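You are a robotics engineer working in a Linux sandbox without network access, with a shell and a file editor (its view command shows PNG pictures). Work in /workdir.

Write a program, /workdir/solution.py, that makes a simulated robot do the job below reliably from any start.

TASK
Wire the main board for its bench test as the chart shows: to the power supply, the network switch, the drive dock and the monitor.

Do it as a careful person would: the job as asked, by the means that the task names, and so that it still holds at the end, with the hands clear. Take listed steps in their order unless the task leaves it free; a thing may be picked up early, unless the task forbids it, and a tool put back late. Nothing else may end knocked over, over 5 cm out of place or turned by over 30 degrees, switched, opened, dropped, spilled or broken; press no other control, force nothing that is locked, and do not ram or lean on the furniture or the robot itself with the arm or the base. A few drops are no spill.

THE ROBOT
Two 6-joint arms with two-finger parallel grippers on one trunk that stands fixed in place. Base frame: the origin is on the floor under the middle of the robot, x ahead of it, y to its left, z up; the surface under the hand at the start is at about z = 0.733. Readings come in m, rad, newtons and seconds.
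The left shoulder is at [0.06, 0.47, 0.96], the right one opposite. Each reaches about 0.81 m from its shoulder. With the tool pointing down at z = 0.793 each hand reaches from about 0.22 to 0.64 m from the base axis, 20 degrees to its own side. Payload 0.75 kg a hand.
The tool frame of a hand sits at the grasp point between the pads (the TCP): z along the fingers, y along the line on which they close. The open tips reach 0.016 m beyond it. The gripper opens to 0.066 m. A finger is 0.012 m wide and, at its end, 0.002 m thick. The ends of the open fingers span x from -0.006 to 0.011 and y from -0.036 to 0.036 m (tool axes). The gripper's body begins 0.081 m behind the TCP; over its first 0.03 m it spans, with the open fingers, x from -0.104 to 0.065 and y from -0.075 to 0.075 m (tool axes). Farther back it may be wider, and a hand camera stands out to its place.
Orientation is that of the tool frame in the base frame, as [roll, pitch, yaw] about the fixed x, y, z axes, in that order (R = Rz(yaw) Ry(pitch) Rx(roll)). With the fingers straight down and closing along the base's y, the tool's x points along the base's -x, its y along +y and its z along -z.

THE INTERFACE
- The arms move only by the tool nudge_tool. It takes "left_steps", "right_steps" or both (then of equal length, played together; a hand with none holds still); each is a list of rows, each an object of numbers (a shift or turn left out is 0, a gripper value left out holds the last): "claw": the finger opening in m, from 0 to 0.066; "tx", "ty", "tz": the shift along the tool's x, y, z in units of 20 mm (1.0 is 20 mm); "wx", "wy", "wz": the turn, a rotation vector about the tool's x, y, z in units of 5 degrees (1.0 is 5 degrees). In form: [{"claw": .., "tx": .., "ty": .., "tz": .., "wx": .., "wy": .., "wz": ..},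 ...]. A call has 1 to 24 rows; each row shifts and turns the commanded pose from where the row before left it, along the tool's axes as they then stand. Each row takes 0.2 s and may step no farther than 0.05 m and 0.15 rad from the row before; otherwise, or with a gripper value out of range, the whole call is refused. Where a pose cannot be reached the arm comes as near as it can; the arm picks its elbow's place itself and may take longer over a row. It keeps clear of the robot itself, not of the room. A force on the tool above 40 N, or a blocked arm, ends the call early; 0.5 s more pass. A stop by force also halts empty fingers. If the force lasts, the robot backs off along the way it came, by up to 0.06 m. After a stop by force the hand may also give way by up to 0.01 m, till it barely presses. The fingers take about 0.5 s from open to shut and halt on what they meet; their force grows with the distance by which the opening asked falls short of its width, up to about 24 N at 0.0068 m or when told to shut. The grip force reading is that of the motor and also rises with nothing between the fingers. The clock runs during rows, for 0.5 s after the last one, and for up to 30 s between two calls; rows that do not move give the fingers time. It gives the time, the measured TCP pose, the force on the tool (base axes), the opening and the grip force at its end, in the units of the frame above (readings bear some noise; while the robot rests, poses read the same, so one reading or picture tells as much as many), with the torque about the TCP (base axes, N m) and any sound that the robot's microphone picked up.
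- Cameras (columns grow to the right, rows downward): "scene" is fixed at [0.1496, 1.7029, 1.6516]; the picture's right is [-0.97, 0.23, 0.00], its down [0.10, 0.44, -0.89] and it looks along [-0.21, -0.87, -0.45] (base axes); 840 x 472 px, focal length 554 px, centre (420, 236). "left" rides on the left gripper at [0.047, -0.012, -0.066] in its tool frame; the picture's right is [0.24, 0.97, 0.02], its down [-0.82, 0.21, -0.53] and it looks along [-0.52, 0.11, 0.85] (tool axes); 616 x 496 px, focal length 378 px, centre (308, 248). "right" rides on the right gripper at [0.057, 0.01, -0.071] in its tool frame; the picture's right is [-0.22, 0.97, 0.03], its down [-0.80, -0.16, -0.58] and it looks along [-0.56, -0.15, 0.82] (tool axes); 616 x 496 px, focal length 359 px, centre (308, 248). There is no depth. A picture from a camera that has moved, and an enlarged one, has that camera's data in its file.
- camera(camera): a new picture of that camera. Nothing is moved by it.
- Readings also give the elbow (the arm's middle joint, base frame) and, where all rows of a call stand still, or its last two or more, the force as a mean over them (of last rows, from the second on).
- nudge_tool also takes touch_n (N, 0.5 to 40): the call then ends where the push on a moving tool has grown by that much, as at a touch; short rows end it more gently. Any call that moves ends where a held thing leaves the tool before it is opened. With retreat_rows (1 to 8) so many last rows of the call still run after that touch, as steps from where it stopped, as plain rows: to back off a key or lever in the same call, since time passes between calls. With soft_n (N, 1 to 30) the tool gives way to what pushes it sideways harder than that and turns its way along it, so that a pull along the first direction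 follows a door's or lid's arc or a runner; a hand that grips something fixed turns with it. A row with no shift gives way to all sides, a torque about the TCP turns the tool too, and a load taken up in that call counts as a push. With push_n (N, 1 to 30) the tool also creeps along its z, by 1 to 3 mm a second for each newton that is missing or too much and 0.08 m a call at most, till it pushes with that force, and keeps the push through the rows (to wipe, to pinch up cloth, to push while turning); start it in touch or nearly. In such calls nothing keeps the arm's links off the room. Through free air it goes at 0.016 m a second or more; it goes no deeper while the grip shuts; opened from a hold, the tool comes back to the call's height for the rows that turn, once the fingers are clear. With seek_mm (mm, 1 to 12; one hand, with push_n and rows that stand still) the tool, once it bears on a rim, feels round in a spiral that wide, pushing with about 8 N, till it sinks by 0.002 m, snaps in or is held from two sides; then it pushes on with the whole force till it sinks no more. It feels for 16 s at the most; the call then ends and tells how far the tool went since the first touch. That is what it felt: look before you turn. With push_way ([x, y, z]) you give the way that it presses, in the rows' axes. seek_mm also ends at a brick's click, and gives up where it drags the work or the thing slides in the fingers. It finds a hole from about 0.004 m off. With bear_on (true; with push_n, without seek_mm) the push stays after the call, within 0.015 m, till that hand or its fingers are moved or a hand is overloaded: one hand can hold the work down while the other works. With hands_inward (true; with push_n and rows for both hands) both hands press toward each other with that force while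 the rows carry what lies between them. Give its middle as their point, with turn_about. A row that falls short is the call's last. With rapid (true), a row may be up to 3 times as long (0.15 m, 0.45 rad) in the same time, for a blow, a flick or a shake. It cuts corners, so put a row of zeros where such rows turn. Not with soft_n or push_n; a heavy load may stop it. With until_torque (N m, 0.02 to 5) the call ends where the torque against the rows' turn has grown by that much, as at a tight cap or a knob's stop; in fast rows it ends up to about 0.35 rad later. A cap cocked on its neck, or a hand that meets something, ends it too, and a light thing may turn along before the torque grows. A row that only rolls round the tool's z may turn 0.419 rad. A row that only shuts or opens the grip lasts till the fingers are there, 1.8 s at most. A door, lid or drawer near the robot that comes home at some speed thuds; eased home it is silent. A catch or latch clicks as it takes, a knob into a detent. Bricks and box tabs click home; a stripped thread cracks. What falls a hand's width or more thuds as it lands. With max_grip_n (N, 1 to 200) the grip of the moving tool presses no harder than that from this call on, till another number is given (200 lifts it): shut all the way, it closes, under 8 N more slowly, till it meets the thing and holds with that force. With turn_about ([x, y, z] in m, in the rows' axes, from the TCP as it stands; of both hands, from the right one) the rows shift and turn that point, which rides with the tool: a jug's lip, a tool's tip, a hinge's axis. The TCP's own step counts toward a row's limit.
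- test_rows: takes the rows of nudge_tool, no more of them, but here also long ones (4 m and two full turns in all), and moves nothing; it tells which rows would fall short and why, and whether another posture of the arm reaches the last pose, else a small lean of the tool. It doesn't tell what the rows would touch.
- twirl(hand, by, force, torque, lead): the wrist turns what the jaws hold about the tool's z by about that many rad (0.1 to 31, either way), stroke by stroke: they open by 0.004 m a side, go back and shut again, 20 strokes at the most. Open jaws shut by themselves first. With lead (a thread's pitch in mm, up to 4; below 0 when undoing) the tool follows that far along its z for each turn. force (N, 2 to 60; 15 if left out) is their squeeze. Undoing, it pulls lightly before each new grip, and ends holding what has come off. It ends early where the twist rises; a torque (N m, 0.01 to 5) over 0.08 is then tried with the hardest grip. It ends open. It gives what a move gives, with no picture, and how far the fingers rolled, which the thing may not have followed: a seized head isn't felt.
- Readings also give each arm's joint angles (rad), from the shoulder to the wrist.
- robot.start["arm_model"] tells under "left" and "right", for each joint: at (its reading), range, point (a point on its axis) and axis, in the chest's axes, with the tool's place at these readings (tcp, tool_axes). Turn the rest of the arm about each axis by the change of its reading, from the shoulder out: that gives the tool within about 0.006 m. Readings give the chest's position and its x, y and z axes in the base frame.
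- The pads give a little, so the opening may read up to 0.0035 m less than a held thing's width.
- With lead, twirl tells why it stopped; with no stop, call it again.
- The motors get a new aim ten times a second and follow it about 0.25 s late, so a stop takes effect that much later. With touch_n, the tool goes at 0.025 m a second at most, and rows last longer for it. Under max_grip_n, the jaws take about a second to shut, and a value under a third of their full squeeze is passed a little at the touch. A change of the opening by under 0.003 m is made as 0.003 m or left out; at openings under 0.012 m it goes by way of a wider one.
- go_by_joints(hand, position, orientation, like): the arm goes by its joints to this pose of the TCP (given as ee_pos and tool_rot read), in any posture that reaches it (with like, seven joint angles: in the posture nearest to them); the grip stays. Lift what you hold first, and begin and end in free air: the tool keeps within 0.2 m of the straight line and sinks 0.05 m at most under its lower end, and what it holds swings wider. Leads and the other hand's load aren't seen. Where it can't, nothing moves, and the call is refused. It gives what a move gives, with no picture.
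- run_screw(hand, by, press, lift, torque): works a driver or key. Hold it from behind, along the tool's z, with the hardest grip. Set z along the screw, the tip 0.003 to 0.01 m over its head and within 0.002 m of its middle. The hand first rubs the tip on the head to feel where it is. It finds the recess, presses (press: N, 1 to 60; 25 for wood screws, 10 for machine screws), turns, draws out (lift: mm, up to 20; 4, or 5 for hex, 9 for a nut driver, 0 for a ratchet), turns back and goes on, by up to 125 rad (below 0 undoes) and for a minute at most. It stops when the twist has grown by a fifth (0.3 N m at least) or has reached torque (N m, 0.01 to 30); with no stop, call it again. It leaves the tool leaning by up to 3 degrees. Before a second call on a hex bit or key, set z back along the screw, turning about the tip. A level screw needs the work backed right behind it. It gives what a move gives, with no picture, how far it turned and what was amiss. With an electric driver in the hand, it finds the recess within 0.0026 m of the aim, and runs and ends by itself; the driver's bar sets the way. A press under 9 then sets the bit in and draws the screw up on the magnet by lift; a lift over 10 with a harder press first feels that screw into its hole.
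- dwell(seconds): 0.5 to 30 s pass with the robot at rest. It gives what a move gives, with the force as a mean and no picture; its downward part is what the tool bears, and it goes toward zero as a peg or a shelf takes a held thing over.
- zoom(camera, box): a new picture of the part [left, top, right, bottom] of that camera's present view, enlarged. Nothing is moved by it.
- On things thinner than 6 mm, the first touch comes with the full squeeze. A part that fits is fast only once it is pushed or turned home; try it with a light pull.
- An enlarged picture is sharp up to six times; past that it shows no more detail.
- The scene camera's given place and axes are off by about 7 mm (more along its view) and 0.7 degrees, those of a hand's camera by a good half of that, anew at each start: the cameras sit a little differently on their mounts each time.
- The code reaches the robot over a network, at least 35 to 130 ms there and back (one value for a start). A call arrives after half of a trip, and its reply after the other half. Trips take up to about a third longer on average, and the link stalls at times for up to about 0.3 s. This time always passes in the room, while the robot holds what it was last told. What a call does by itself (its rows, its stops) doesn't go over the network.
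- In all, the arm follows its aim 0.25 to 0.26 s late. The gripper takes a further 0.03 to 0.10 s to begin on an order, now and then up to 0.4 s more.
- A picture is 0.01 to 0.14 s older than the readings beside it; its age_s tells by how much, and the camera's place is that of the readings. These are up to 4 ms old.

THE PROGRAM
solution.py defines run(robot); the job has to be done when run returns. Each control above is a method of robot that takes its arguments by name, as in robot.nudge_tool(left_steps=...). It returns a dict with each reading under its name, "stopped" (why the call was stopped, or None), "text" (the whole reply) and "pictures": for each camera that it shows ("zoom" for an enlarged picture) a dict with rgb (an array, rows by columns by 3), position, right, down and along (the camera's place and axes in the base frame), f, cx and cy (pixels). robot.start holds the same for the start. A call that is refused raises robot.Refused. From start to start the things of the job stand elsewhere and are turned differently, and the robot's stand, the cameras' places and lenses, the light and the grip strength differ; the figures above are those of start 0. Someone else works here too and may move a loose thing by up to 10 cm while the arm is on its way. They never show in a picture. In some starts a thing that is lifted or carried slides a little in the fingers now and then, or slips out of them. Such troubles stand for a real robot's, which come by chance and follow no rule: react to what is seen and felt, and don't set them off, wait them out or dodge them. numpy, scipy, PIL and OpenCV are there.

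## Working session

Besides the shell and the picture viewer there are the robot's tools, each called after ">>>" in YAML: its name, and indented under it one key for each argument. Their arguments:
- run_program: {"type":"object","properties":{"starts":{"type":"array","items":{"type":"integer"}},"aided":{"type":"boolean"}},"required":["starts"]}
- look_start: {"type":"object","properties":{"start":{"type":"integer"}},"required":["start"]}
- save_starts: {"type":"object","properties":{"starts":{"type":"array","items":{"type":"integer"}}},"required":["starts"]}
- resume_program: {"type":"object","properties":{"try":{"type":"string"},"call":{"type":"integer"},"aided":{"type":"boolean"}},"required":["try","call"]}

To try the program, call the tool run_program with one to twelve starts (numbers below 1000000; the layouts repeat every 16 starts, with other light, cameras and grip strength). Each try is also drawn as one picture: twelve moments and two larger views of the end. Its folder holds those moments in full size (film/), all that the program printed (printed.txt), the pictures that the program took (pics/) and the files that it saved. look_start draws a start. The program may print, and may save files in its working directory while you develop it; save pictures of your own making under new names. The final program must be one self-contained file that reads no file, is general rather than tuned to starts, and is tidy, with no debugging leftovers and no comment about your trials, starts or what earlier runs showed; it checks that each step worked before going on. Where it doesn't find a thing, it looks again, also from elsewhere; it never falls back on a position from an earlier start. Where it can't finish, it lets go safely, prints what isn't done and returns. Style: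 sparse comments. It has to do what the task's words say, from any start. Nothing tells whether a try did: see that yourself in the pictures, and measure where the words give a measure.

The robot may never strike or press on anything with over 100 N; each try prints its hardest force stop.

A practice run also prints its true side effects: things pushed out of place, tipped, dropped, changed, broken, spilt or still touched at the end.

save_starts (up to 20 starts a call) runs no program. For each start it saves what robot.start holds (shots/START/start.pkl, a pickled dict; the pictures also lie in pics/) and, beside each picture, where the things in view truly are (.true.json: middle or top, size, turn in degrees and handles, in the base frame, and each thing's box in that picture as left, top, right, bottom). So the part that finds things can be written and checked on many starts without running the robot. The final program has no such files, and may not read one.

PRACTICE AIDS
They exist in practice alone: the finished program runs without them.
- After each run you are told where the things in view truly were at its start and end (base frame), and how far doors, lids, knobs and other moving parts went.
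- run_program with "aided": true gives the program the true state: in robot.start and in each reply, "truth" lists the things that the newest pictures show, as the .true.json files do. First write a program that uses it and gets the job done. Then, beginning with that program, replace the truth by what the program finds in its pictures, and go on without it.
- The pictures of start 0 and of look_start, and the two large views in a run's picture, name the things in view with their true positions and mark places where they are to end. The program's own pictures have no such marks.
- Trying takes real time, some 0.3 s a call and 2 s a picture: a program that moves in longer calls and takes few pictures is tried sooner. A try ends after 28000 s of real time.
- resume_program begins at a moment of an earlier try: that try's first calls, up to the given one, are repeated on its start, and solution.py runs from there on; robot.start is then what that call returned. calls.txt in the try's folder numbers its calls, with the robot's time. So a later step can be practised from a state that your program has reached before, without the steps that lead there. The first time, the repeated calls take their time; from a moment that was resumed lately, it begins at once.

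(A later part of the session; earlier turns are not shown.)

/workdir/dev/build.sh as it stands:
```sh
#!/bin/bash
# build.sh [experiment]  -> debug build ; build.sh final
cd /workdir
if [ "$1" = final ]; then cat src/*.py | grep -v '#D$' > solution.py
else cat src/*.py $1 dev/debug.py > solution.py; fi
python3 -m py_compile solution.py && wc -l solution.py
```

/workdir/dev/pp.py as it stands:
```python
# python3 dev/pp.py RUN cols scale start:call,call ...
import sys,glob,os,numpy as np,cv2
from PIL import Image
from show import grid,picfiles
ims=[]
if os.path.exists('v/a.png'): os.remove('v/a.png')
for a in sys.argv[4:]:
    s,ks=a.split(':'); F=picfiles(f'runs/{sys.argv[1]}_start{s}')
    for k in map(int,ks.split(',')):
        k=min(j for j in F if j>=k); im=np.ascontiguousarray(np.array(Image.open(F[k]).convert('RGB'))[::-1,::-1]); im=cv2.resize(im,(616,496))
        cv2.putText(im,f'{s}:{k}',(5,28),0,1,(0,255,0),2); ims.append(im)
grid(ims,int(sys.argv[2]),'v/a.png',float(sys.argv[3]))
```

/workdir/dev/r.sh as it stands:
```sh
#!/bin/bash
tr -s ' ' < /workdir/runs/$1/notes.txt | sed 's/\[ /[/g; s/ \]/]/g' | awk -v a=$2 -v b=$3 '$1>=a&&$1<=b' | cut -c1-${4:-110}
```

View /workdir/v/a.png

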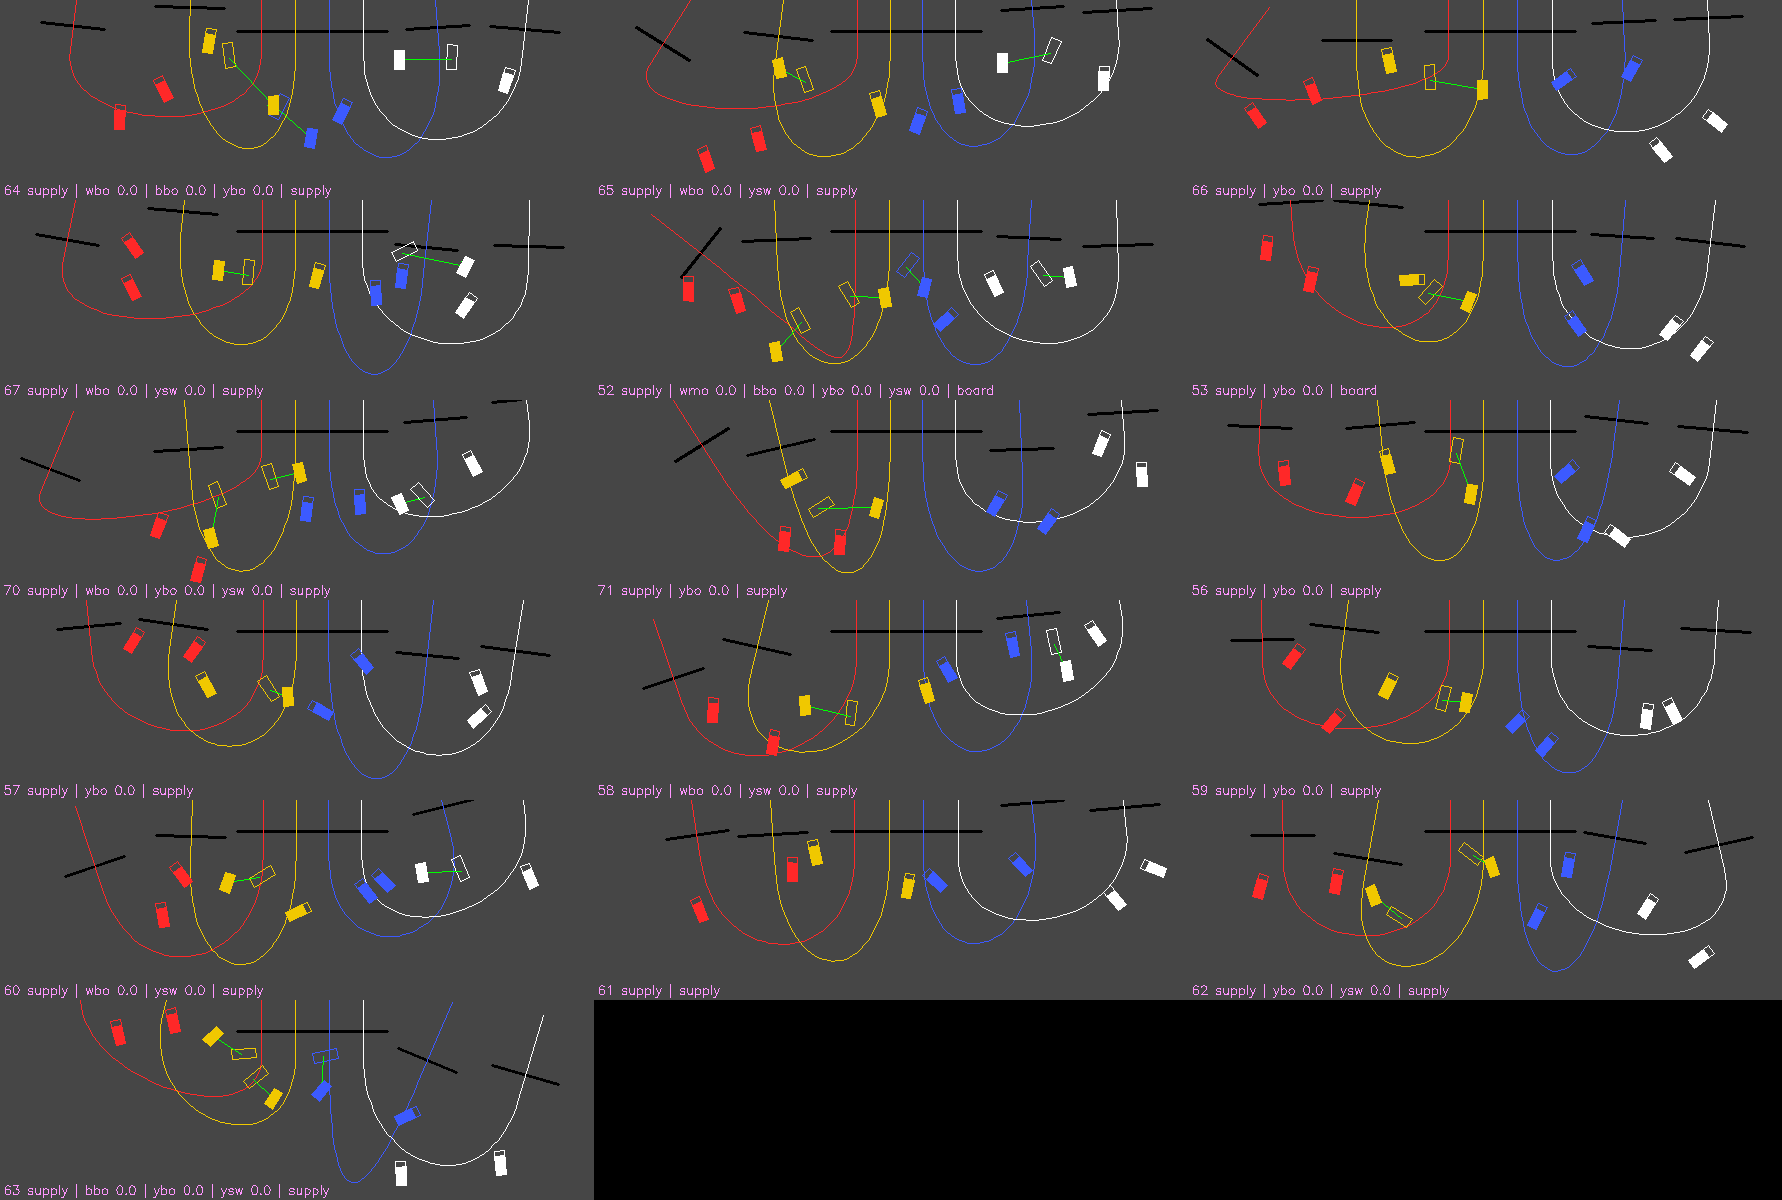

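```bash
cd /workdir && dev/build.sh && rm -rf runs/02[0-4]_*
```

```text
2099 solution.py
```

>>> run_program:
  starts: [80,82,83,84,86,87,92,95]
  aided: true

```text
start 80: the program ran to its end; ended at 871 s after 940 calls; force stops 1, the hardest at 40 N; side effects: none; picture: runs/030_start80/film.png
truly, at the start (base frame, m): red lead middle [0.308, 0.162, 0.735]; red plug middle [0.397, 0.229, 0.74], turned -92.0 degrees; red plug middle [0.442, 0.159, 0.74], turned -63.0 degrees; yellow lead middle [0.392, 0.048, 0.737]; yellow plug middle [0.519, 0.085, 0.74], turned -100.0 degrees; yellow plug middle [0.496, 0.054, 0.74], turned -83.0 degrees; blue lead middle [0.301, -0.038, 0.737]; blue plug middle [0.414, -0.027, 0.74], turned -118.0 degrees; blue plug middle [0.407, -0.128, 0.739], turned -117.0 degrees; white lead middle [0.362, -0.32, 0.736]; white plug middle [0.494, -0.302, 0.74], turned -92.0 degrees; white plug middle [0.457, -0.39, 0.74], turned -108.0 degrees; network switch middle [0.626, 0.112, 0.77], turned -92.0 degrees; drive dock middle [0.594, -0.279, 0.794], turned -87.0 degrees; main board test rig middle [0.588, -0.082, 0.76], turned -90.0 degrees; bench power supply middle [0.592, 0.293, 0.796], turned -97.0 degrees
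truly, at the end (base frame, m): red lead middle [0.446, 0.155, 0.758]; red plug middle [0.529, 0.301, 0.777], turned -96.0 degrees; red plug middle [0.547, -0.005, 0.777], turned -103.0 degrees; yellow lead middle [0.438, 0.031, 0.754]; yellow plug middle [0.566, 0.119, 0.777], turned -95.0 degrees; yellow plug middle [0.538, -0.058, 0.777], turned -103.0 degrees; blue lead middle [0.416, -0.179, 0.751]; blue plug middle [0.526, -0.112, 0.776], turned -101.0 degrees; white lead middle [0.414, -0.286, 0.752]; white plug middle [0.514, -0.42, 0.777], turned -96.0 degrees; test monitor middle [0.592, -0.427, 0.833], turned -95.0 degrees; wireless card middle [0.57, 0.494, 0.746], turned -95.0 degrees; bench power supply middle [0.602, 0.292, 0.796], turned -97.0 degrees; green memory card middle [0.577, 0.573, 0.746], turned -95.0 degrees; drive dock middle [0.607, -0.274, 0.794], turned -95.0 degrees; clock coin cell middle [0.635, 0.493, 0.746], turned -95.0 degrees

start 82: the program ran to its end; ended at 926 s after 933 calls; force stops 0; side effects: none; picture: runs/030_start82/film.png
truly, at the start (base frame, m): red lead middle [0.303, 0.309, 0.739]; red plug middle [0.389, 0.409, 0.743], turned -54.0 degrees; red plug middle [0.428, 0.318, 0.743], turned -69.0 degrees; yellow lead middle [0.346, 0.169, 0.739]; yellow plug middle [0.477, 0.196, 0.743], turned -78.0 degrees; yellow plug middle [0.45, 0.13, 0.743], turned -86.0 degrees; blue lead middle [0.354, -0.089, 0.739]; blue plug middle [0.447, -0.084, 0.742], turned -144.0 degrees; blue plug middle [0.465, -0.193, 0.742], turned -119.0 degrees; white lead middle [0.266, -0.355, 0.738]; white plug middle [0.334, -0.239, 0.743], turned -51.0 degrees; white plug middle [0.381, -0.326, 0.743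], turned -39.0 degrees; drive dock middle [0.602, -0.176, 0.798], turned -87.0 degrees; network switch middle [0.57, 0.248, 0.773], turned -89.0 degrees; test monitor middle [0.608, -0.311, 0.837], turned -87.0 degrees; main board test rig middle [0.586, 0.019, 0.764], turned -90.0 degrees
truly, at the end (base frame, m): red lead middle [0.432, 0.285, 0.771]; red plug middle [0.467, 0.452, 0.781], turned -123.0 degrees; red plug middle [0.512, 0.101, 0.78], turned -91.0 degrees; yellow lead middle [0.401, 0.146, 0.756]; yellow plug middle [0.508, 0.244, 0.78], turned -87.0 degrees; yellow plug middle [0.517, 0.045, 0.78], turned -89.0 degrees; blue lead middle [0.408, -0.107, 0.756]; blue plug middle [0.517, -0.01, 0.78], turned -87.0 degrees; blue plug middle [0.525, -0.179, 0.78], turned -88.0 degrees; white lead middle [0.421, -0.193, 0.759]; white plug middle [0.52, -0.065, 0.78], turned -87.0 degrees; white plug middle [0.531, -0.314, 0.78], turned -88.0 degrees; bench power supply middle [0.528, 0.408, 0.8], turned -126.0 degrees; wireless card middle [0.462, 0.599, 0.749], turned -87.0 degrees; clock coin cell middle [0.527, 0.607, 0.749], turned -87.0 degrees; test monitor middle [0.61, -0.311, 0.837], turned -87.0 degrees

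start 83: the program ran to its end; ended at 1008 s after 1065 calls; force stops 1, the hardest at 40 N; side effects: none; picture: runs/030_start83/film.png
truly, at the start (base frame, m): red lead middle [0.316, 0.214, 0.745]; red plug middle [0.352, 0.298, 0.748], turned -55.0 degrees; red plug middle [0.419, 0.307, 0.748], turned -46.0 degrees; yellow lead middle [0.293, 0.061, 0.745]; yellow plug middle [0.406, 0.116, 0.749], turned -85.0 degrees; yellow plug middle [0.418, 0.006, 0.749], turned -96.0 degrees; blue lead middle [0.319, -0.148, 0.746]; blue plug middle [0.406, -0.09, 0.748], turned -77.0 degrees; blue plug middle [0.439, -0.127, 0.75], turned -88.0 degrees; white lead middle [0.346, -0.119, 0.746]; white plug middle [0.478, -0.125, 0.748], turned -144.0 degrees; white plug middle [0.409, -0.236, 0.748], turned -115.0 degrees; network switch middle [0.554, 0.242, 0.778], turned -86.0 degrees; bench power supply middle [0.474, 0.412, 0.804], turned -91.0 degrees; drive dock middle [0.559, -0.153, 0.801], turned -87.0 degrees; main board test rig middle [0.555, 0.038, 0.769], turned -81.0 degrees
truly, at the end (base frame, m): red lead middle [0.376, 0.252, 0.765]; red plug middle [0.429, 0.415, 0.784], turned -88.0 degrees; yellow lead middle [0.384, 0.142, 0.761]; yellow plug middle [0.505, 0.057, 0.785], turned -87.0 degrees; blue lead middle [0.397, -0.067, 0.766]; blue plug middle [0.507, 0.004, 0.784], turned -85.0 degrees; blue plug middle [0.507, -0.124, 0.784], turned -104.0 degrees; white lead middle [0.418, -0.185, 0.776]; white plug middle [0.532, -0.311, 0.785], turned 94.0 degrees; white plug middle [0.511, -0.049, 0.785], turned 95.0 degrees; bench power supply middle [0.502, 0.415, 0.804], turned -91.0 degrees; wireless card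 middle [0.426, 0.606, 0.755], turned -85.0 degrees; clock coin cell middle [0.491, 0.616, 0.755], turned -85.0 degrees; green memory card middle [0.428, 0.676, 0.754], turned -76.0 degrees; test monitor middle [0.608, -0.305, 0.839], turned -85.0 degrees; network switch middle [0.565, 0.244, 0.778], turned -85.0 degrees

start 84: the program ran to its end; ended at 1190 s after 1301 calls; force stops 1, the hardest at 40 N; side effects: none; picture: runs/030_start84/film.png
truly, at the start (base frame, m): red lead middle [0.322, 0.199, 0.746]; red plug middle [0.448, 0.246, 0.75], turned -91.0 degrees; red plug middle [0.43, 0.168, 0.75], turned -73.0 degrees; yellow lead middle [0.314, -0.029, 0.746]; yellow plug middle [0.398, 0.067, 0.75], turned -61.0 degrees; yellow plug middle [0.44, -0.011, 0.751], turned -59.0 degrees; blue lead middle [0.358, -0.055, 0.747]; blue plug middle [0.487, -0.105, 0.749], turned -127.0 degrees; blue plug middle [0.4, -0.166, 0.749], turned -135.0 degrees; white lead middle [0.364, -0.338, 0.746]; white plug middle [0.458, -0.243, 0.75], turned -65.0 degrees; white plug middle [0.474, -0.319, 0.75], turned -55.0 degrees; network switch middle [0.59, 0.114, 0.78], turned -87.0 degrees; main board test rig middle [0.607, -0.096, 0.771], turned -89.0 degrees; bench power supply middle [0.54, 0.279, 0.807], turned -37.0 degrees; drive dock middle [0.599, -0.296, 0.804], turned -92.0 degrees
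truly, at the end (base frame, m): red lead middle [0.422, 0.091, 0.763]; red plug middle [0.501, 0.251, 0.787], turned -46.0 degrees; red plug middle [0.531, -0.016, 0.787], turned -90.0 degrees; yellow lead middle [0.429, -0.004, 0.764]; yellow plug middle [0.534, 0.118, 0.787], turned -89.0 degrees; yellow plug middle [0.532, -0.071, 0.787], turned -88.0 degrees; blue lead middle [0.421, -0.186, 0.768]; blue plug middle [0.53, -0.124, 0.787], turned -91.0 degrees; blue plug middle [0.528, -0.294, 0.788], turned -92.0 degrees; white lead middle [0.426, -0.307, 0.762]; white plug middle [0.53, -0.179, 0.787], turned -91.0 degrees; white plug middle [0.528, -0.431, 0.787], turned -91.0 degrees; wireless card middle [0.506, 0.484, 0.756], turned -90.0 degrees; bench power supply middle [0.553, 0.304, 0.807], turned -45.0 degrees; test monitor middle [0.607, -0.432, 0.843], turned -90.0 degrees; drive dock middle [0.608, -0.296, 0.804], turned -90.0 degrees

start 86: the program ran to its end; ended at 961 s after 912 calls; force stops 0; side effects: none; picture: runs/030_start86/film.png
truly, at the start (base frame, m): red lead middle [0.265, 0.288, 0.748]; red plug middle [0.399, 0.24, 0.753], turned -123.0 degrees; red plug middle [0.316, 0.194, 0.753], turned -118.0 degrees; yellow lead middle [0.312, 0.081, 0.75]; yellow plug middle [0.426, 0.139, 0.753], turned -83.0 degrees; yellow plug middle [0.436, 0.05, 0.753], turned -85.0 degrees; blue lead middle [0.254, -0.017, 0.75]; blue plug middle [0.372, 0.004, 0.753], turned -108.0 degrees; blue plug middle [0.365, -0.081, 0.752], turned -100.0 degrees; white lead middle [0.262, -0.273, 0.749]; white plug middle [0.353, -0.182, 0.753], turned -60.0 degrees; white plug middle [0.385, -0.27, 0.753], turned -75.0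 degrees; drive dock middle [0.532, -0.233, 0.807], turned -99.0 degrees; test monitor middle [0.535, -0.379, 0.847], turned -96.0 degrees; main board test rig middle [0.556, -0.042, 0.774], turned -102.0 degrees; network switch middle [0.571, 0.162, 0.783], turned -99.0 degrees
truly, at the end (base frame, m): red lead middle [0.446, 0.247, 0.775]; red plug middle [0.515, 0.402, 0.79], turned -124.0 degrees; red plug middle [0.502, 0.054, 0.79], turned -104.0 degrees; yellow lead middle [0.395, 0.073, 0.77]; yellow plug middle [0.518, 0.167, 0.79], turned -96.0 degrees; blue lead middle [0.373, -0.105, 0.768]; blue plug middle [0.473, -0.227, 0.79], turned -97.0 degrees; white lead middle [0.365, -0.231, 0.765]; white plug middle [0.459, -0.371, 0.79], turned -96.0 degrees; test monitor middle [0.537, -0.38, 0.847], turned -96.0 degrees; bench power supply middle [0.576, 0.361, 0.81], turned -125.0 degrees; wireless card middle [0.527, 0.542, 0.759], turned -96.0 degrees; drive dock middle [0.552, -0.236, 0.807], turned -97.0 degrees; green memory card middle [0.535, 0.621, 0.759], turned -96.0 degrees; clock coin cell middle [0.592, 0.54, 0.759], turned -96.0 degrees; square processor middle [0.601, 0.614, 0.759], turned -96.0 degrees

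start 87: the program ran to its end; ended at 960 s after 1091 calls; force stops 1, the hardest at 40 N; side effects: none; picture: runs/030_start87/film.png
truly, at the start (base frame, m): red lead middle [0.268, 0.197, 0.729]; red plug middle [0.391, 0.221, 0.734], turned -100.0 degrees; red plug middle [0.376, 0.133, 0.734], turned -99.0 degrees; yellow lead middle [0.381, 0.261, 0.731]; yellow plug middle [0.484, 0.197, 0.734], turned -158.0 degrees; yellow plug middle [0.435, 0.158, 0.734], turned -153.0 degrees; blue lead middle [0.303, -0.092, 0.73]; blue plug middle [0.414, -0.122, 0.733], turned -125.0 degrees; blue plug middle [0.378, -0.203, 0.733], turned -131.0 degrees; white lead middle [0.356, -0.294, 0.73]; white plug middle [0.493, -0.299, 0.734], turned -117.0 degrees; white plug middle [0.439, -0.358, 0.734], turned -94.0 degrees; drive dock middle [0.556, -0.17, 0.786], turned -93.0 degrees; network switch middle [0.593, 0.225, 0.763], turned -82.0 degrees; bench power supply middle [0.597, 0.367, 0.789], turned -63.0 degrees; main board test rig middle [0.601, 0.009, 0.754], turned -95.0 degrees
truly, at the end (base frame, m): red lead middle [0.44, 0.228, 0.75]; red plug middle [0.541, 0.373, 0.77], turned -70.0 degrees; red plug middle [0.54, 0.093, 0.769], turned -98.0 degrees; yellow lead middle [0.429, 0.135, 0.746]; yellow plug middle [0.546, 0.233, 0.77], turned -88.0 degrees; yellow plug middle [0.538, 0.04, 0.77], turned -97.0 degrees; blue lead middle [0.409, -0.088, 0.747]; blue plug middle [0.531, -0.013, 0.77], turned -95.0 degrees; blue plug middle [0.509, -0.179, 0.77], turned -91.0 degrees; white lead middle [0.428, -0.196, 0.752]; white plug middle [0.527, -0.065, 0.77], turned -95.0 degrees; white plug middle [0.531, -0.333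, 0.77], turned -92.0 degrees; wireless card middle [0.522, 0.583, 0.741], turned -92.0 degrees; bench power supply middle [0.609, 0.395, 0.789], turned -73.0 degrees; test monitor middle [0.606, -0.335, 0.824], turned -92.0 degrees; green memory card middle [0.525, 0.663, 0.74], turned -92.0 degrees

start 92: the program ran to its end; ended at 836 s after 926 calls; force stops 0; side effects: none; picture: runs/030_start92/film.png
truly, at the start (base frame, m): red lead middle [0.298, 0.13, 0.742]; red plug middle [0.372, 0.186, 0.745], turned -83.0 degrees; red plug middle [0.436, 0.155, 0.745], turned -54.0 degrees; yellow lead middle [0.331, 0.087, 0.744]; yellow plug middle [0.431, 0.025, 0.746], turned -150.0 degrees; yellow plug middle [0.373, -0.032, 0.746], turned -156.0 degrees; blue lead middle [0.325, -0.227, 0.742]; blue plug middle [0.405, -0.14, 0.745], turned -53.0 degrees; blue plug middle [0.421, -0.168, 0.745], turned -47.0 degrees; white lead middle [0.319, -0.376, 0.742]; white plug middle [0.438, -0.292, 0.745], turned -68.0 degrees; white plug middle [0.424, -0.402, 0.745], turned -69.0 degrees; network switch middle [0.567, 0.126, 0.774], turned -93.0 degrees; bench power supply middle [0.517, 0.3, 0.8], turned -73.0 degrees; main board test rig middle [0.57, -0.066, 0.765], turned -92.0 degrees; drive dock middle [0.601, -0.26, 0.797], turned -77.0 degrees
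truly, at the end (base frame, m): red lead middle [0.405, 0.145, 0.764]; red plug middle [0.469, 0.311, 0.781], turned -82.0 degrees; red plug middle [0.518, -0.001, 0.781], turned -88.0 degrees; yellow lead middle [0.405, 0.02, 0.758]; yellow plug middle [0.511, 0.115, 0.781], turned -86.0 degrees; yellow plug middle [0.523, -0.053, 0.781], turned -86.0 degrees; blue lead middle [0.419, -0.188, 0.758]; blue plug middle [0.526, -0.106, 0.781], turned -86.0 degrees; blue plug middle [0.537, -0.259, 0.781], turned -86.0 degrees; white lead middle [0.436, -0.288, 0.758]; white plug middle [0.53, -0.158, 0.78], turned -86.0 degrees; white plug middle [0.548, -0.401, 0.781], turned -86.0 degrees; wireless card middle [0.443, 0.508, 0.752], turned -86.0 degrees; bench power supply middle [0.539, 0.32, 0.8], turned -84.0 degrees; green memory card middle [0.437, 0.588, 0.751], turned -86.0 degrees; clock coin cell middle [0.508, 0.518, 0.752], turned -86.0 degrees

start 95: the program ran to its end; ended at 1335 s after 1408 calls; force stops 0; side effects: none; picture: runs/030_start95/film.png
truly, at the start (base frame, m): red lead middle [0.331, 0.204, 0.74]; red plug middle [0.401, 0.31, 0.743], turned -54.0 degrees; red plug middle [0.453, 0.237, 0.743], turned -54.0 degrees; yellow lead middle [0.353, 0.175, 0.742]; yellow plug middle [0.449, 0.112, 0.744], turned -153.0 degrees; yellow plug middle [0.422, 0.079, 0.744], turned -118.0 degrees; blue lead middle [0.382, -0.033, 0.74]; blue plug middle [0.497, -0.01, 0.743], turned -145.0 degrees; blue plug middle [0.461, -0.168, 0.743], turned -133.0 degrees; white lead middle [0.31, -0.322, 0.739]; white plug middle [0.372, -0.195, 0.743], turned -64.0 degrees; white plug middle [0.45, -0.334, 0.743], turned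 -63.0 degrees; network switch middle [0.567, 0.269, 0.773], turned -82.0 degrees; main board test rig middle [0.585, 0.044, 0.764], turned -68.0 degrees; drive dock middle [0.617, -0.168, 0.797], turned -91.0 degrees; bench power supply middle [0.535, 0.414, 0.8], turned -73.0 degrees
truly, at the end (base frame, m): red lead middle [0.41, 0.271, 0.761]; red plug middle [0.481, 0.423, 0.78], turned -80.0 degrees; red plug middle [0.52, 0.124, 0.78], turned -85.0 degrees; yellow lead middle [0.41, 0.163, 0.756]; yellow plug middle [0.517, 0.266, 0.78], turned -83.0 degrees; yellow plug middle [0.527, 0.07, 0.78], turned -85.0 degrees; blue lead middle [0.44, -0.106, 0.756]; blue plug middle [0.53, 0.016, 0.78], turned -85.0 degrees; blue plug middle [0.565, -0.183, 0.78], turned -84.0 degrees; white lead middle [0.463, -0.195, 0.76]; white plug middle [0.534, -0.037, 0.78], turned -87.0 degrees; white plug middle [0.58, -0.323, 0.781], turned -85.0 degrees; bench power supply middle [0.554, 0.434, 0.8], turned -82.0 degrees; wireless card middle [0.457, 0.579, 0.75], turned -91.0 degrees; clock coin cell middle [0.514, 0.595, 0.75], turned -84.0 degrees; network switch middle [0.593, 0.274, 0.773], turned -84.0 degrees
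```

```bash
cd /workdir && python3 dev/s.py $(ls -d runs/030_* | xargs -n1 basename) | sed -E 's/ hold:[0-9]+//; s/ dev\[[^]]*\]//g; s/ spin:-?[0-9]+//' | cut -c1-170
```

```text
## 030_start80
36 clear-board-white lk:2 R20/3.2>
64 clear-board-blue lk:2 R20/2.3>
98 clear-board-yellow lk:6 L30/4.3>
141 supply-red lk:3 L25/0.8 f:15x8N d0.9
224 board-red lk:2 L25/2.2 f:26x13N d1.8 !: snap stopped in row 1 (left hand): the force on t
350 switch-yellow L20/0.0 f:16x11N d0.2
418 board-yellow lk:3 R30/7.5 f:19x17N d-0.4
491 board-blue lk:2 R20/0.0 f:14x12N d0.8
585 dock-blue lk:2 R20/0.0 f:20x14N d0.2
673 monitor-white R20/0.0 f:14x14N d-0.1
746 board-white R40/5.0 f:20x12N d-0.2 pull:11x4N d-0.5
940 PLUGGED 8 dict_values([1, 1, 1, 1, 1, 1, 1, 1])
wmo 0.99 0.1 | bdo 0.99 -0.4 | wbo 0.95 -0.4 | bbo 0.99 -0.2 | ybo 0.94 -0.3 | rbo 0.93 0.1 | ysw 1.00 0.1 | rsu 1.00 0.5
## 030_start82
38 clear-board-yellow lk:4 L20/2.1>
74 supply-red lk:3 L25/0.7 f:14x11N d0.8
177 board-red lk:2 L40/2.7 line:7 f:14x13N d0.3
313 switch-yellow L20/0.0 f:16x13N d-0.
385 board-yellow lk:2 L25/0.2 f:14x11N d-0.3
477 dock-blue R20/0.0 f:17x15N d0.1
553 board-blue lk:2 R35/1.4 f:20x14N d0.5
658 monitor-white R25/1.3 f:20x25N d0.6
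761 board-white R40/2.4 f:20x12N d-1.7
933 PLUGGED 8 dict_values([1, 1, 1, 1, 1, 1, 1, 1])
wmo 0.96 0.3 | wmo 0.99 0.2 | bdo 0.99 -0. | wbo 0.96 -0.4 | bbo 0.96 0.2 | ybo 0.93 0.2 | rbo 0.97 0.1 | ysw 1.00 0.3 | rsu 0.95 0.4
## 030_start83
36 clear-board-white lk:2 R25/10.8>
72 clear-switch-yellow lk:3 L20/2.7>
101 supply-red lk:2 L15/4.8 f:27x22N d1.8 pull:14x3N d1.5
238 board-red lk:2 L10/4.3 f:21x13N d2.9 !: snap stopped in row 1 (right hand): the force on 
353 switch-yellow L20/0.0 f:14x14N d-0.1
419 board-yellow lk:3 L20/0.0 f:15x15N d-0.3
521 dock-blue lk:2 R20/0.0 line:7 f:24x11N d-1.4
619 board-blue lk:2 R30/2.2 f:20x12N d-0.4
720 monitor-white R20/0.8 f:20x16N d0.1
801 board-white R35/2.0 @829 a lead is caught
836 board-white R35/2.8 line:5 moved:2 @895 the plug is not seen in the fingers
905 board-white R35/2.8 f:27x25N d0.5
1037 found again dock [-10.6 38.8 -0.7 0. 0. -18.3]
1065 PLUGGED 8 dict_values([1, 1, 1, 1, 1, 1, 1, 3])
wbo 0.96 0.3 | wmo 0.97 0.1 | bdo 0.79 -1.3 | wbo 0.95 0.2 | bbo 1.00 -0.3 | ybo 0.94 -0.1 | rbo 0.98 0.1 | ysw 1.00 -0. | rsu 0.85 -0.1
## 030_start84
104 clear-monitor-white R15/2.9>
130 clear-board-blue lk:2 R20/0.9>
162 clear-board-yellow lk:3 R20/2.1>
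199 clear-switch-yellow lk:4 L20/1.6>
240 board-red lk:3 L35/2.5 f:28x21N d3.9 !: snap stopped in row 1 (left hand): the force on t
367 supply-red lk:3 L25/0.5 f:101x25N d4.7 pull:44x5N d4.6
696 switch-yellow lk:2 L20/0.0 f:21x18N d-0.2
783 board-yellow lk:4 R25/0.1 f:16x17N d-0.5
860 board-blue lk:3 R20/0.0 f:19x17N d0.3
967 dock-blue lk:2 R20/0.0 f:15x11N d0.6
1050 monitor-white R20/2.4 f:23x25N d0.5
1136 board-white R35/3.9 f:20x16N d-0.8
1301 PLUGGED 8 dict_values([1, 1, 1, 1, 1, 1, 1, 1])
wmo 0.97 0.3 | wmo 0.96 0.2 | bdo 0.97 0.1 | wbo 1.00 -0.4 | bbo 0.90 0. | ybo 0.99 -0.1 | rbo 1.00 -0.2 | ysw 1.00 0.1 | rsu 0.95 0.1
## 030_start86
36 clear-board-white lk:2 R10/2.1>
66 clear-board-yellow lk:3 L20/1.2>
103 clear-switch-yellow lk:3 L20/1.9>
137 supply-red lk:3 L15/1.7 f:11x9N d0.9
214 board-red lk:4 L20/0.0 f:10x9N d1. !: hold lost snap
319 switch-yellow lk:2 L20/0.0 f:17x13N d0.1
399 board-yellow lk:4 L30/0.9 f:17x17N d-0.2
491 board-blue lk:3 R25/2.7 f:27x26N d2.7
606 dock-blue R20/0.0 line:5 f:26x26N d0.9
711 monitor-white R20/1.0 f:13x13N d0.4
778 board-white R15/4.2 f:16x13N d0.3
912 PLUGGED 8 dict_values([1, 1, 1, 1, 1, 1, 1, 1])
bdo 0.83 0.4 | wmo 0.96 0.3 | bdo 0.80 0.4 | wbo 0.88 -0.2 | bbo 0.87 -0.1 | ybo 0.95 0.1 | rbo 0.95 -0.1 | ysw 0.99 0.4 | rsu 1.00 0.7
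## 030_start87
40 clear-board-yellow lk:4 L20/5.7>
89 supply-red lk:3 L25/1.6 f:48x10N d2.8 pull:20x4N d2.3
271 clear-board-yellow lk:3 L20/2.0>
321 board-red lk:2 L20/1.0 f:20x17N d-0.3
439 switch-yellow L20/0.0 f:18x9N d0.3
521 board-yellow lk:2 L30/2.6 f:17x12N d-0. !: snap | stopped in row 1 (left hand): the for
637 board-blue R40/4.5 line:5 f:21x15N d0.3
742 dock-blue R20/0.0 f:32x25N d1.1 pull:7x1N d0.9
870 board-white R40/1.7 f:19x10N d-0.6
971 monitor-white R25/0.5 f:18x13N d-0.1
1091 PLUGGED 8 dict_values([1, 1, 1, 1, 1, 1, 1, 1])
bdo 0.99 0.3 | wmo 0.99 -0. | bdo 0.86 0.1 | wbo 1.00 -0.3 | bbo 1.00 -0.1 | ybo 0.97 0. | rbo 0.98 -1.2 | ysw 1.00 0.2 | rsu 1.00 -0.2
## 030_start92
36 clear-board-white lk:3 R15/3.6>
71 clear-switch-yellow lk:4 L20/2.4>
115 supply-red lk:2 L30/1.1 f:48x17N d2.5 pull:7x4N d2.3
268 board-red lk:2 L20/1.3 line:6 f:22x17N d8.3
381 switch-yellow L20/0.0 f:16x10N d0.3
456 board-yellow lk:3 R20/2.7 f:15x15N d1.1
535 board-blue lk:2 R15/0.1 f:21x14N d1.9
647 dock-blue lk:2 R20/0.0 f:14x17N d1.
724 monitor-white R20/3.5 f:15x17N d0.4
803 board-white R15/4.1 f:15x14N d-0.3
926 PLUGGED 8 dict_values([1, 1, 1, 1, 1, 1, 1, 1])
wmo 0.97 0. | bdo 1.00 0.1 | wbo 1.00 -0.9 | bbo 0.94 0.1 | ybo 1.00 0.2 | rbo 0.97 0.2 | ysw 1.00 0.3 | rsu 1.00 0.3
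## 030_start95
36 clear-board-blue lk:2 L25/2.6>
74 clear-board-yellow lk:3 L20/1.3>
110 clear-switch-yellow lk:4 L20/3.3>
144 supply-red lk:3 L20/1.5 f:41x10N d1.2 pull:12x5N d0.9
297 board-red L15/0.1 f:34x24N d10.6 pull:15x4N d11.5
487 switch-yellow lk:3 L20/0.0 @510 a lead is caught
525 switch-yellow lk:2 L15/0.1 f:19x15N d0.3
606 board-yellow lk:2 L25/1.3 @647 the board is no longer where it was
658 board-yellow found:board [-10.2 37.1 lk:3 L20/0.0 f:18x12N d0.1
781 dock-blue lk:3 R20/0.0 f:20x13N d0.1
870 board-blue lk:2 L30/3.2 f:18x13N d0.1
968 monitor-white R20/2.4 f:18x19N d0.2
1043 board-white R40/4.9 line:21 f:22x1N d-11.5 @1215 the plug could not be lined up
1226 board-white R40/4.3 f:26x16N d0.3 pull:15x4N d0.1
1408 PLUGGED 8 dict_values([1, 1, 2, 2, 1, 1, 1, 2])
rbo 0.95 0.1 | wmo 1.00 0.2 | bdo 1.00 -0.2 | wbo 1.00 -0.4 | bbo 0.96 -0.1 | ybo 0.93 0.1 | rbo 0.95 -0.5 | ysw 1.00 0.2 | rsu 1.00 -0.2
```

```bash
cd /workdir && grep -E "inspect|snap|=====|SETBACK|found" runs/030_start83/notes.txt | tail -22 | cut -c1-120; head -8 runs/030_start84/notes.txt | cut -c1-260; python3 dev/pp.py 030 4 0.62 83:50,68,722,735,803,820,838,880,890,907,1015,1030
```

```text
707   ! heard: snap
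720 =====  monitor white
794   ! heard: snap
801 =====  board white
829 SETBACK a lead is caught
836 =====  board white
842 inspect board white 0.07 [-0.  -0.3 -0.  -0.  -0.  -2.1]
842 inspect board white 0.00 [-2.  -0.3 -0.3 -0.  -9.7 -9.8]
895 SETBACK the plug is not seen in the fingers
905 =====  board white
911 inspect board white 0.08 [-7.6  0.8 -0.  -0.   0.   1.9]
911 inspect board white 0.11 [ -3.3   2.1   0.1   0.7   0.6 -16. ]
1028 inspect board white 0.96 [ 0.3  0.2  0.  -0.   0.   0.3]
1031 inspect monitor white 0.97 [ 0.1  0.1  0.   0.1  0.  -0.2]
1037 found again dock [-10.6  38.8  -0.7   0.    0.  -18.3]
1040 inspect dock blue 0.79 [-1.3  0.2 -0.  -0.  -0.  -1. ]
1045 inspect board white 0.95 [0.2 0.2 0.  0.  0.  0.2]
1051 inspect board blue 1.00 [-0.3  0.   0.  -0.   0.   0.8]
1054 inspect board yellow 0.94 [-0.1  0.3  0.  -0.1  0.  -1.3]
1057 inspect board red 0.98 [ 0.1  0.4  0.   0.   0.  -2.1]
1060 inspect switch yellow 1.00 [-0.  -0.2  0.  -0.1  0.   0.5]
1063 inspect supply red 0.85 [-0.1 -0.5 -0.   0.  -0.   2.9]
36 survey 745.19 97.59 [('lswitch', 6), ('rdock', 5), ('rboard', 5), ('rmonitor', 3), ('lsupply', 2)] 2
36 {'dock': '(529 -293 788.1 h-2.1)', 'board': '(537 -96 788.1 h0.8)', 'switch': '(535 115 788.1 h3.9)', 'monitor': '(519 -435 788.1 h2.1)', 'supply': '(511 235 788.1 h53.1)'}
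70 survey 745.29 97.58 [('rdock', 10), ('lswitch', 9), ('rboard', 8), ('rmonitor', 7), ('lsupply', 3)] 2
70 {'dock': '(529 -293 788.2 h-2.0)', 'board': '(537 -97 788.2 h0.9)', 'switch': '(535 115 788.2 h3.9)', 'monitor': '(519 -435 788.2 h2.2)', 'supply': '(510 236 788.2 h53.1)'}
104 survey 745.43 97.60 [('rdock', 16), ('lswitch', 14), ('rboard', 13), ('rmonitor', 11), ('lsupply', 5), ('lboard', 2), ('rswitch', 2), ('rsupply', 2)] 2
104 {'dock': '(532 -298 788.4 h-2.7)', 'board': '(542 -102 788.4 h0.2)', 'switch': '(528 106 788.4 h2.7)', 'monitor': '(520 -441 788.4 h1.5)', 'supply': '(505 226 788.4 h51.9)'}
104 mat 7.37 (0 -88 0.0 h-1.1) 411.92
104   lead 0.04 1.00
```

View /workdir/v/a.png

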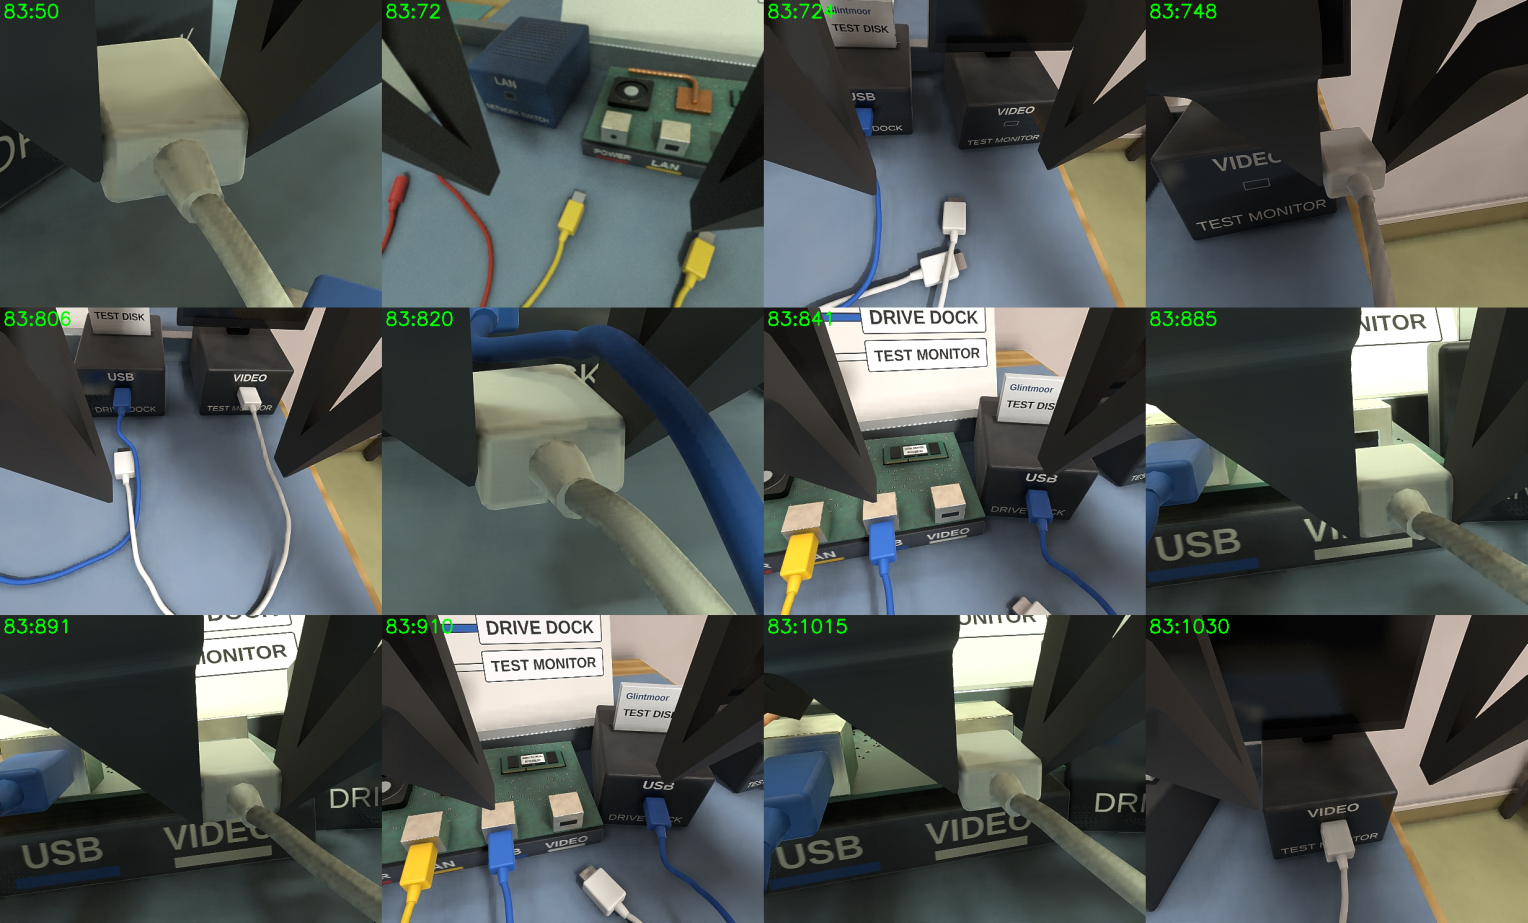

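```bash
cd /workdir && python3 dev/pp.py 030 4 0.62 95:297,487,493,505,525,608,625,643,646,1045,1100,1200; dev/r.sh 030_start95 487 525 110;  dev/r.sh 030_start95 618 665 110 | head -40
```

```text
487 yellow [('0.55', '(418 35 746.8 h-21.6)'), ('0.01', '(440 139 747.4 h-20.0)')]
487 ===== switch yellow
491 yellow [('0.55', '(418 35 747.3 h-21.2)'), ('0.41', '(441 139 746.8 h-20.0)')]
491 plan left cost 0.00 pitch 20.00 open 26.45 
495 lying 0.84 [0.1 1.3 0.6 0.5 1.2 -0.2]
497 lying 0.82 [0.1 0.3 -0.2 0.2 0.5 -0.1]
500 down [1.6 0. 0.7 -0.2 -0.3 0.1]
501 width -0.05
503 in hand 0.88 [1.6 0.5 1.8 0.9 -0.7 0.8]
503 spin -0.87
506 tow [-3.24 0.81 0.35] [-5.38 2.11 14.74]
508 tow [1.14 4.82 -0.83] [2.22 23.7 -0.26]
509 tow [1.28 6.99 -0.99] [4.05 25.75 -0.74]
510 SETBACK a lead is caught
520 blue [('0.33', '(444 -28 745.1 h-21.6)'), ('0.14', '(471 -165 746.3 h-21.9)')]
525 yellow [('0.55', '(417 35 746.9 h-31.0)')]
525 ===== switch yellow
619 down [-0.1 -0.2 -1.1 0. 0.2 -0.2]
620 width -1.15
622 in hand 0.83 [0.2 -0.2 -0.2 -0.2 1. -0.4]
622 spin 0.21
640 lookout [-70.4 -15. 34.3] 17
641 in hand 0.98 [-0.1 0.1 -0. 0.4 0. 0.3]
643 lookout [-39.1 -14.3 34.6] 15
644 in hand 0.97 [0.1 0. 0. 0.1 -0.3 -0.]
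646 lookout [-72.5 -14.8 59.2] 18
647 in hand 0.99 [-0.1 0. -0. 0.2 0.3 0.1]
647 SETBACK the board is no longer where it was
658 blue [('0.37', '(444 -28 745.3 h-21.4)')]
658 ===== board yellow
```

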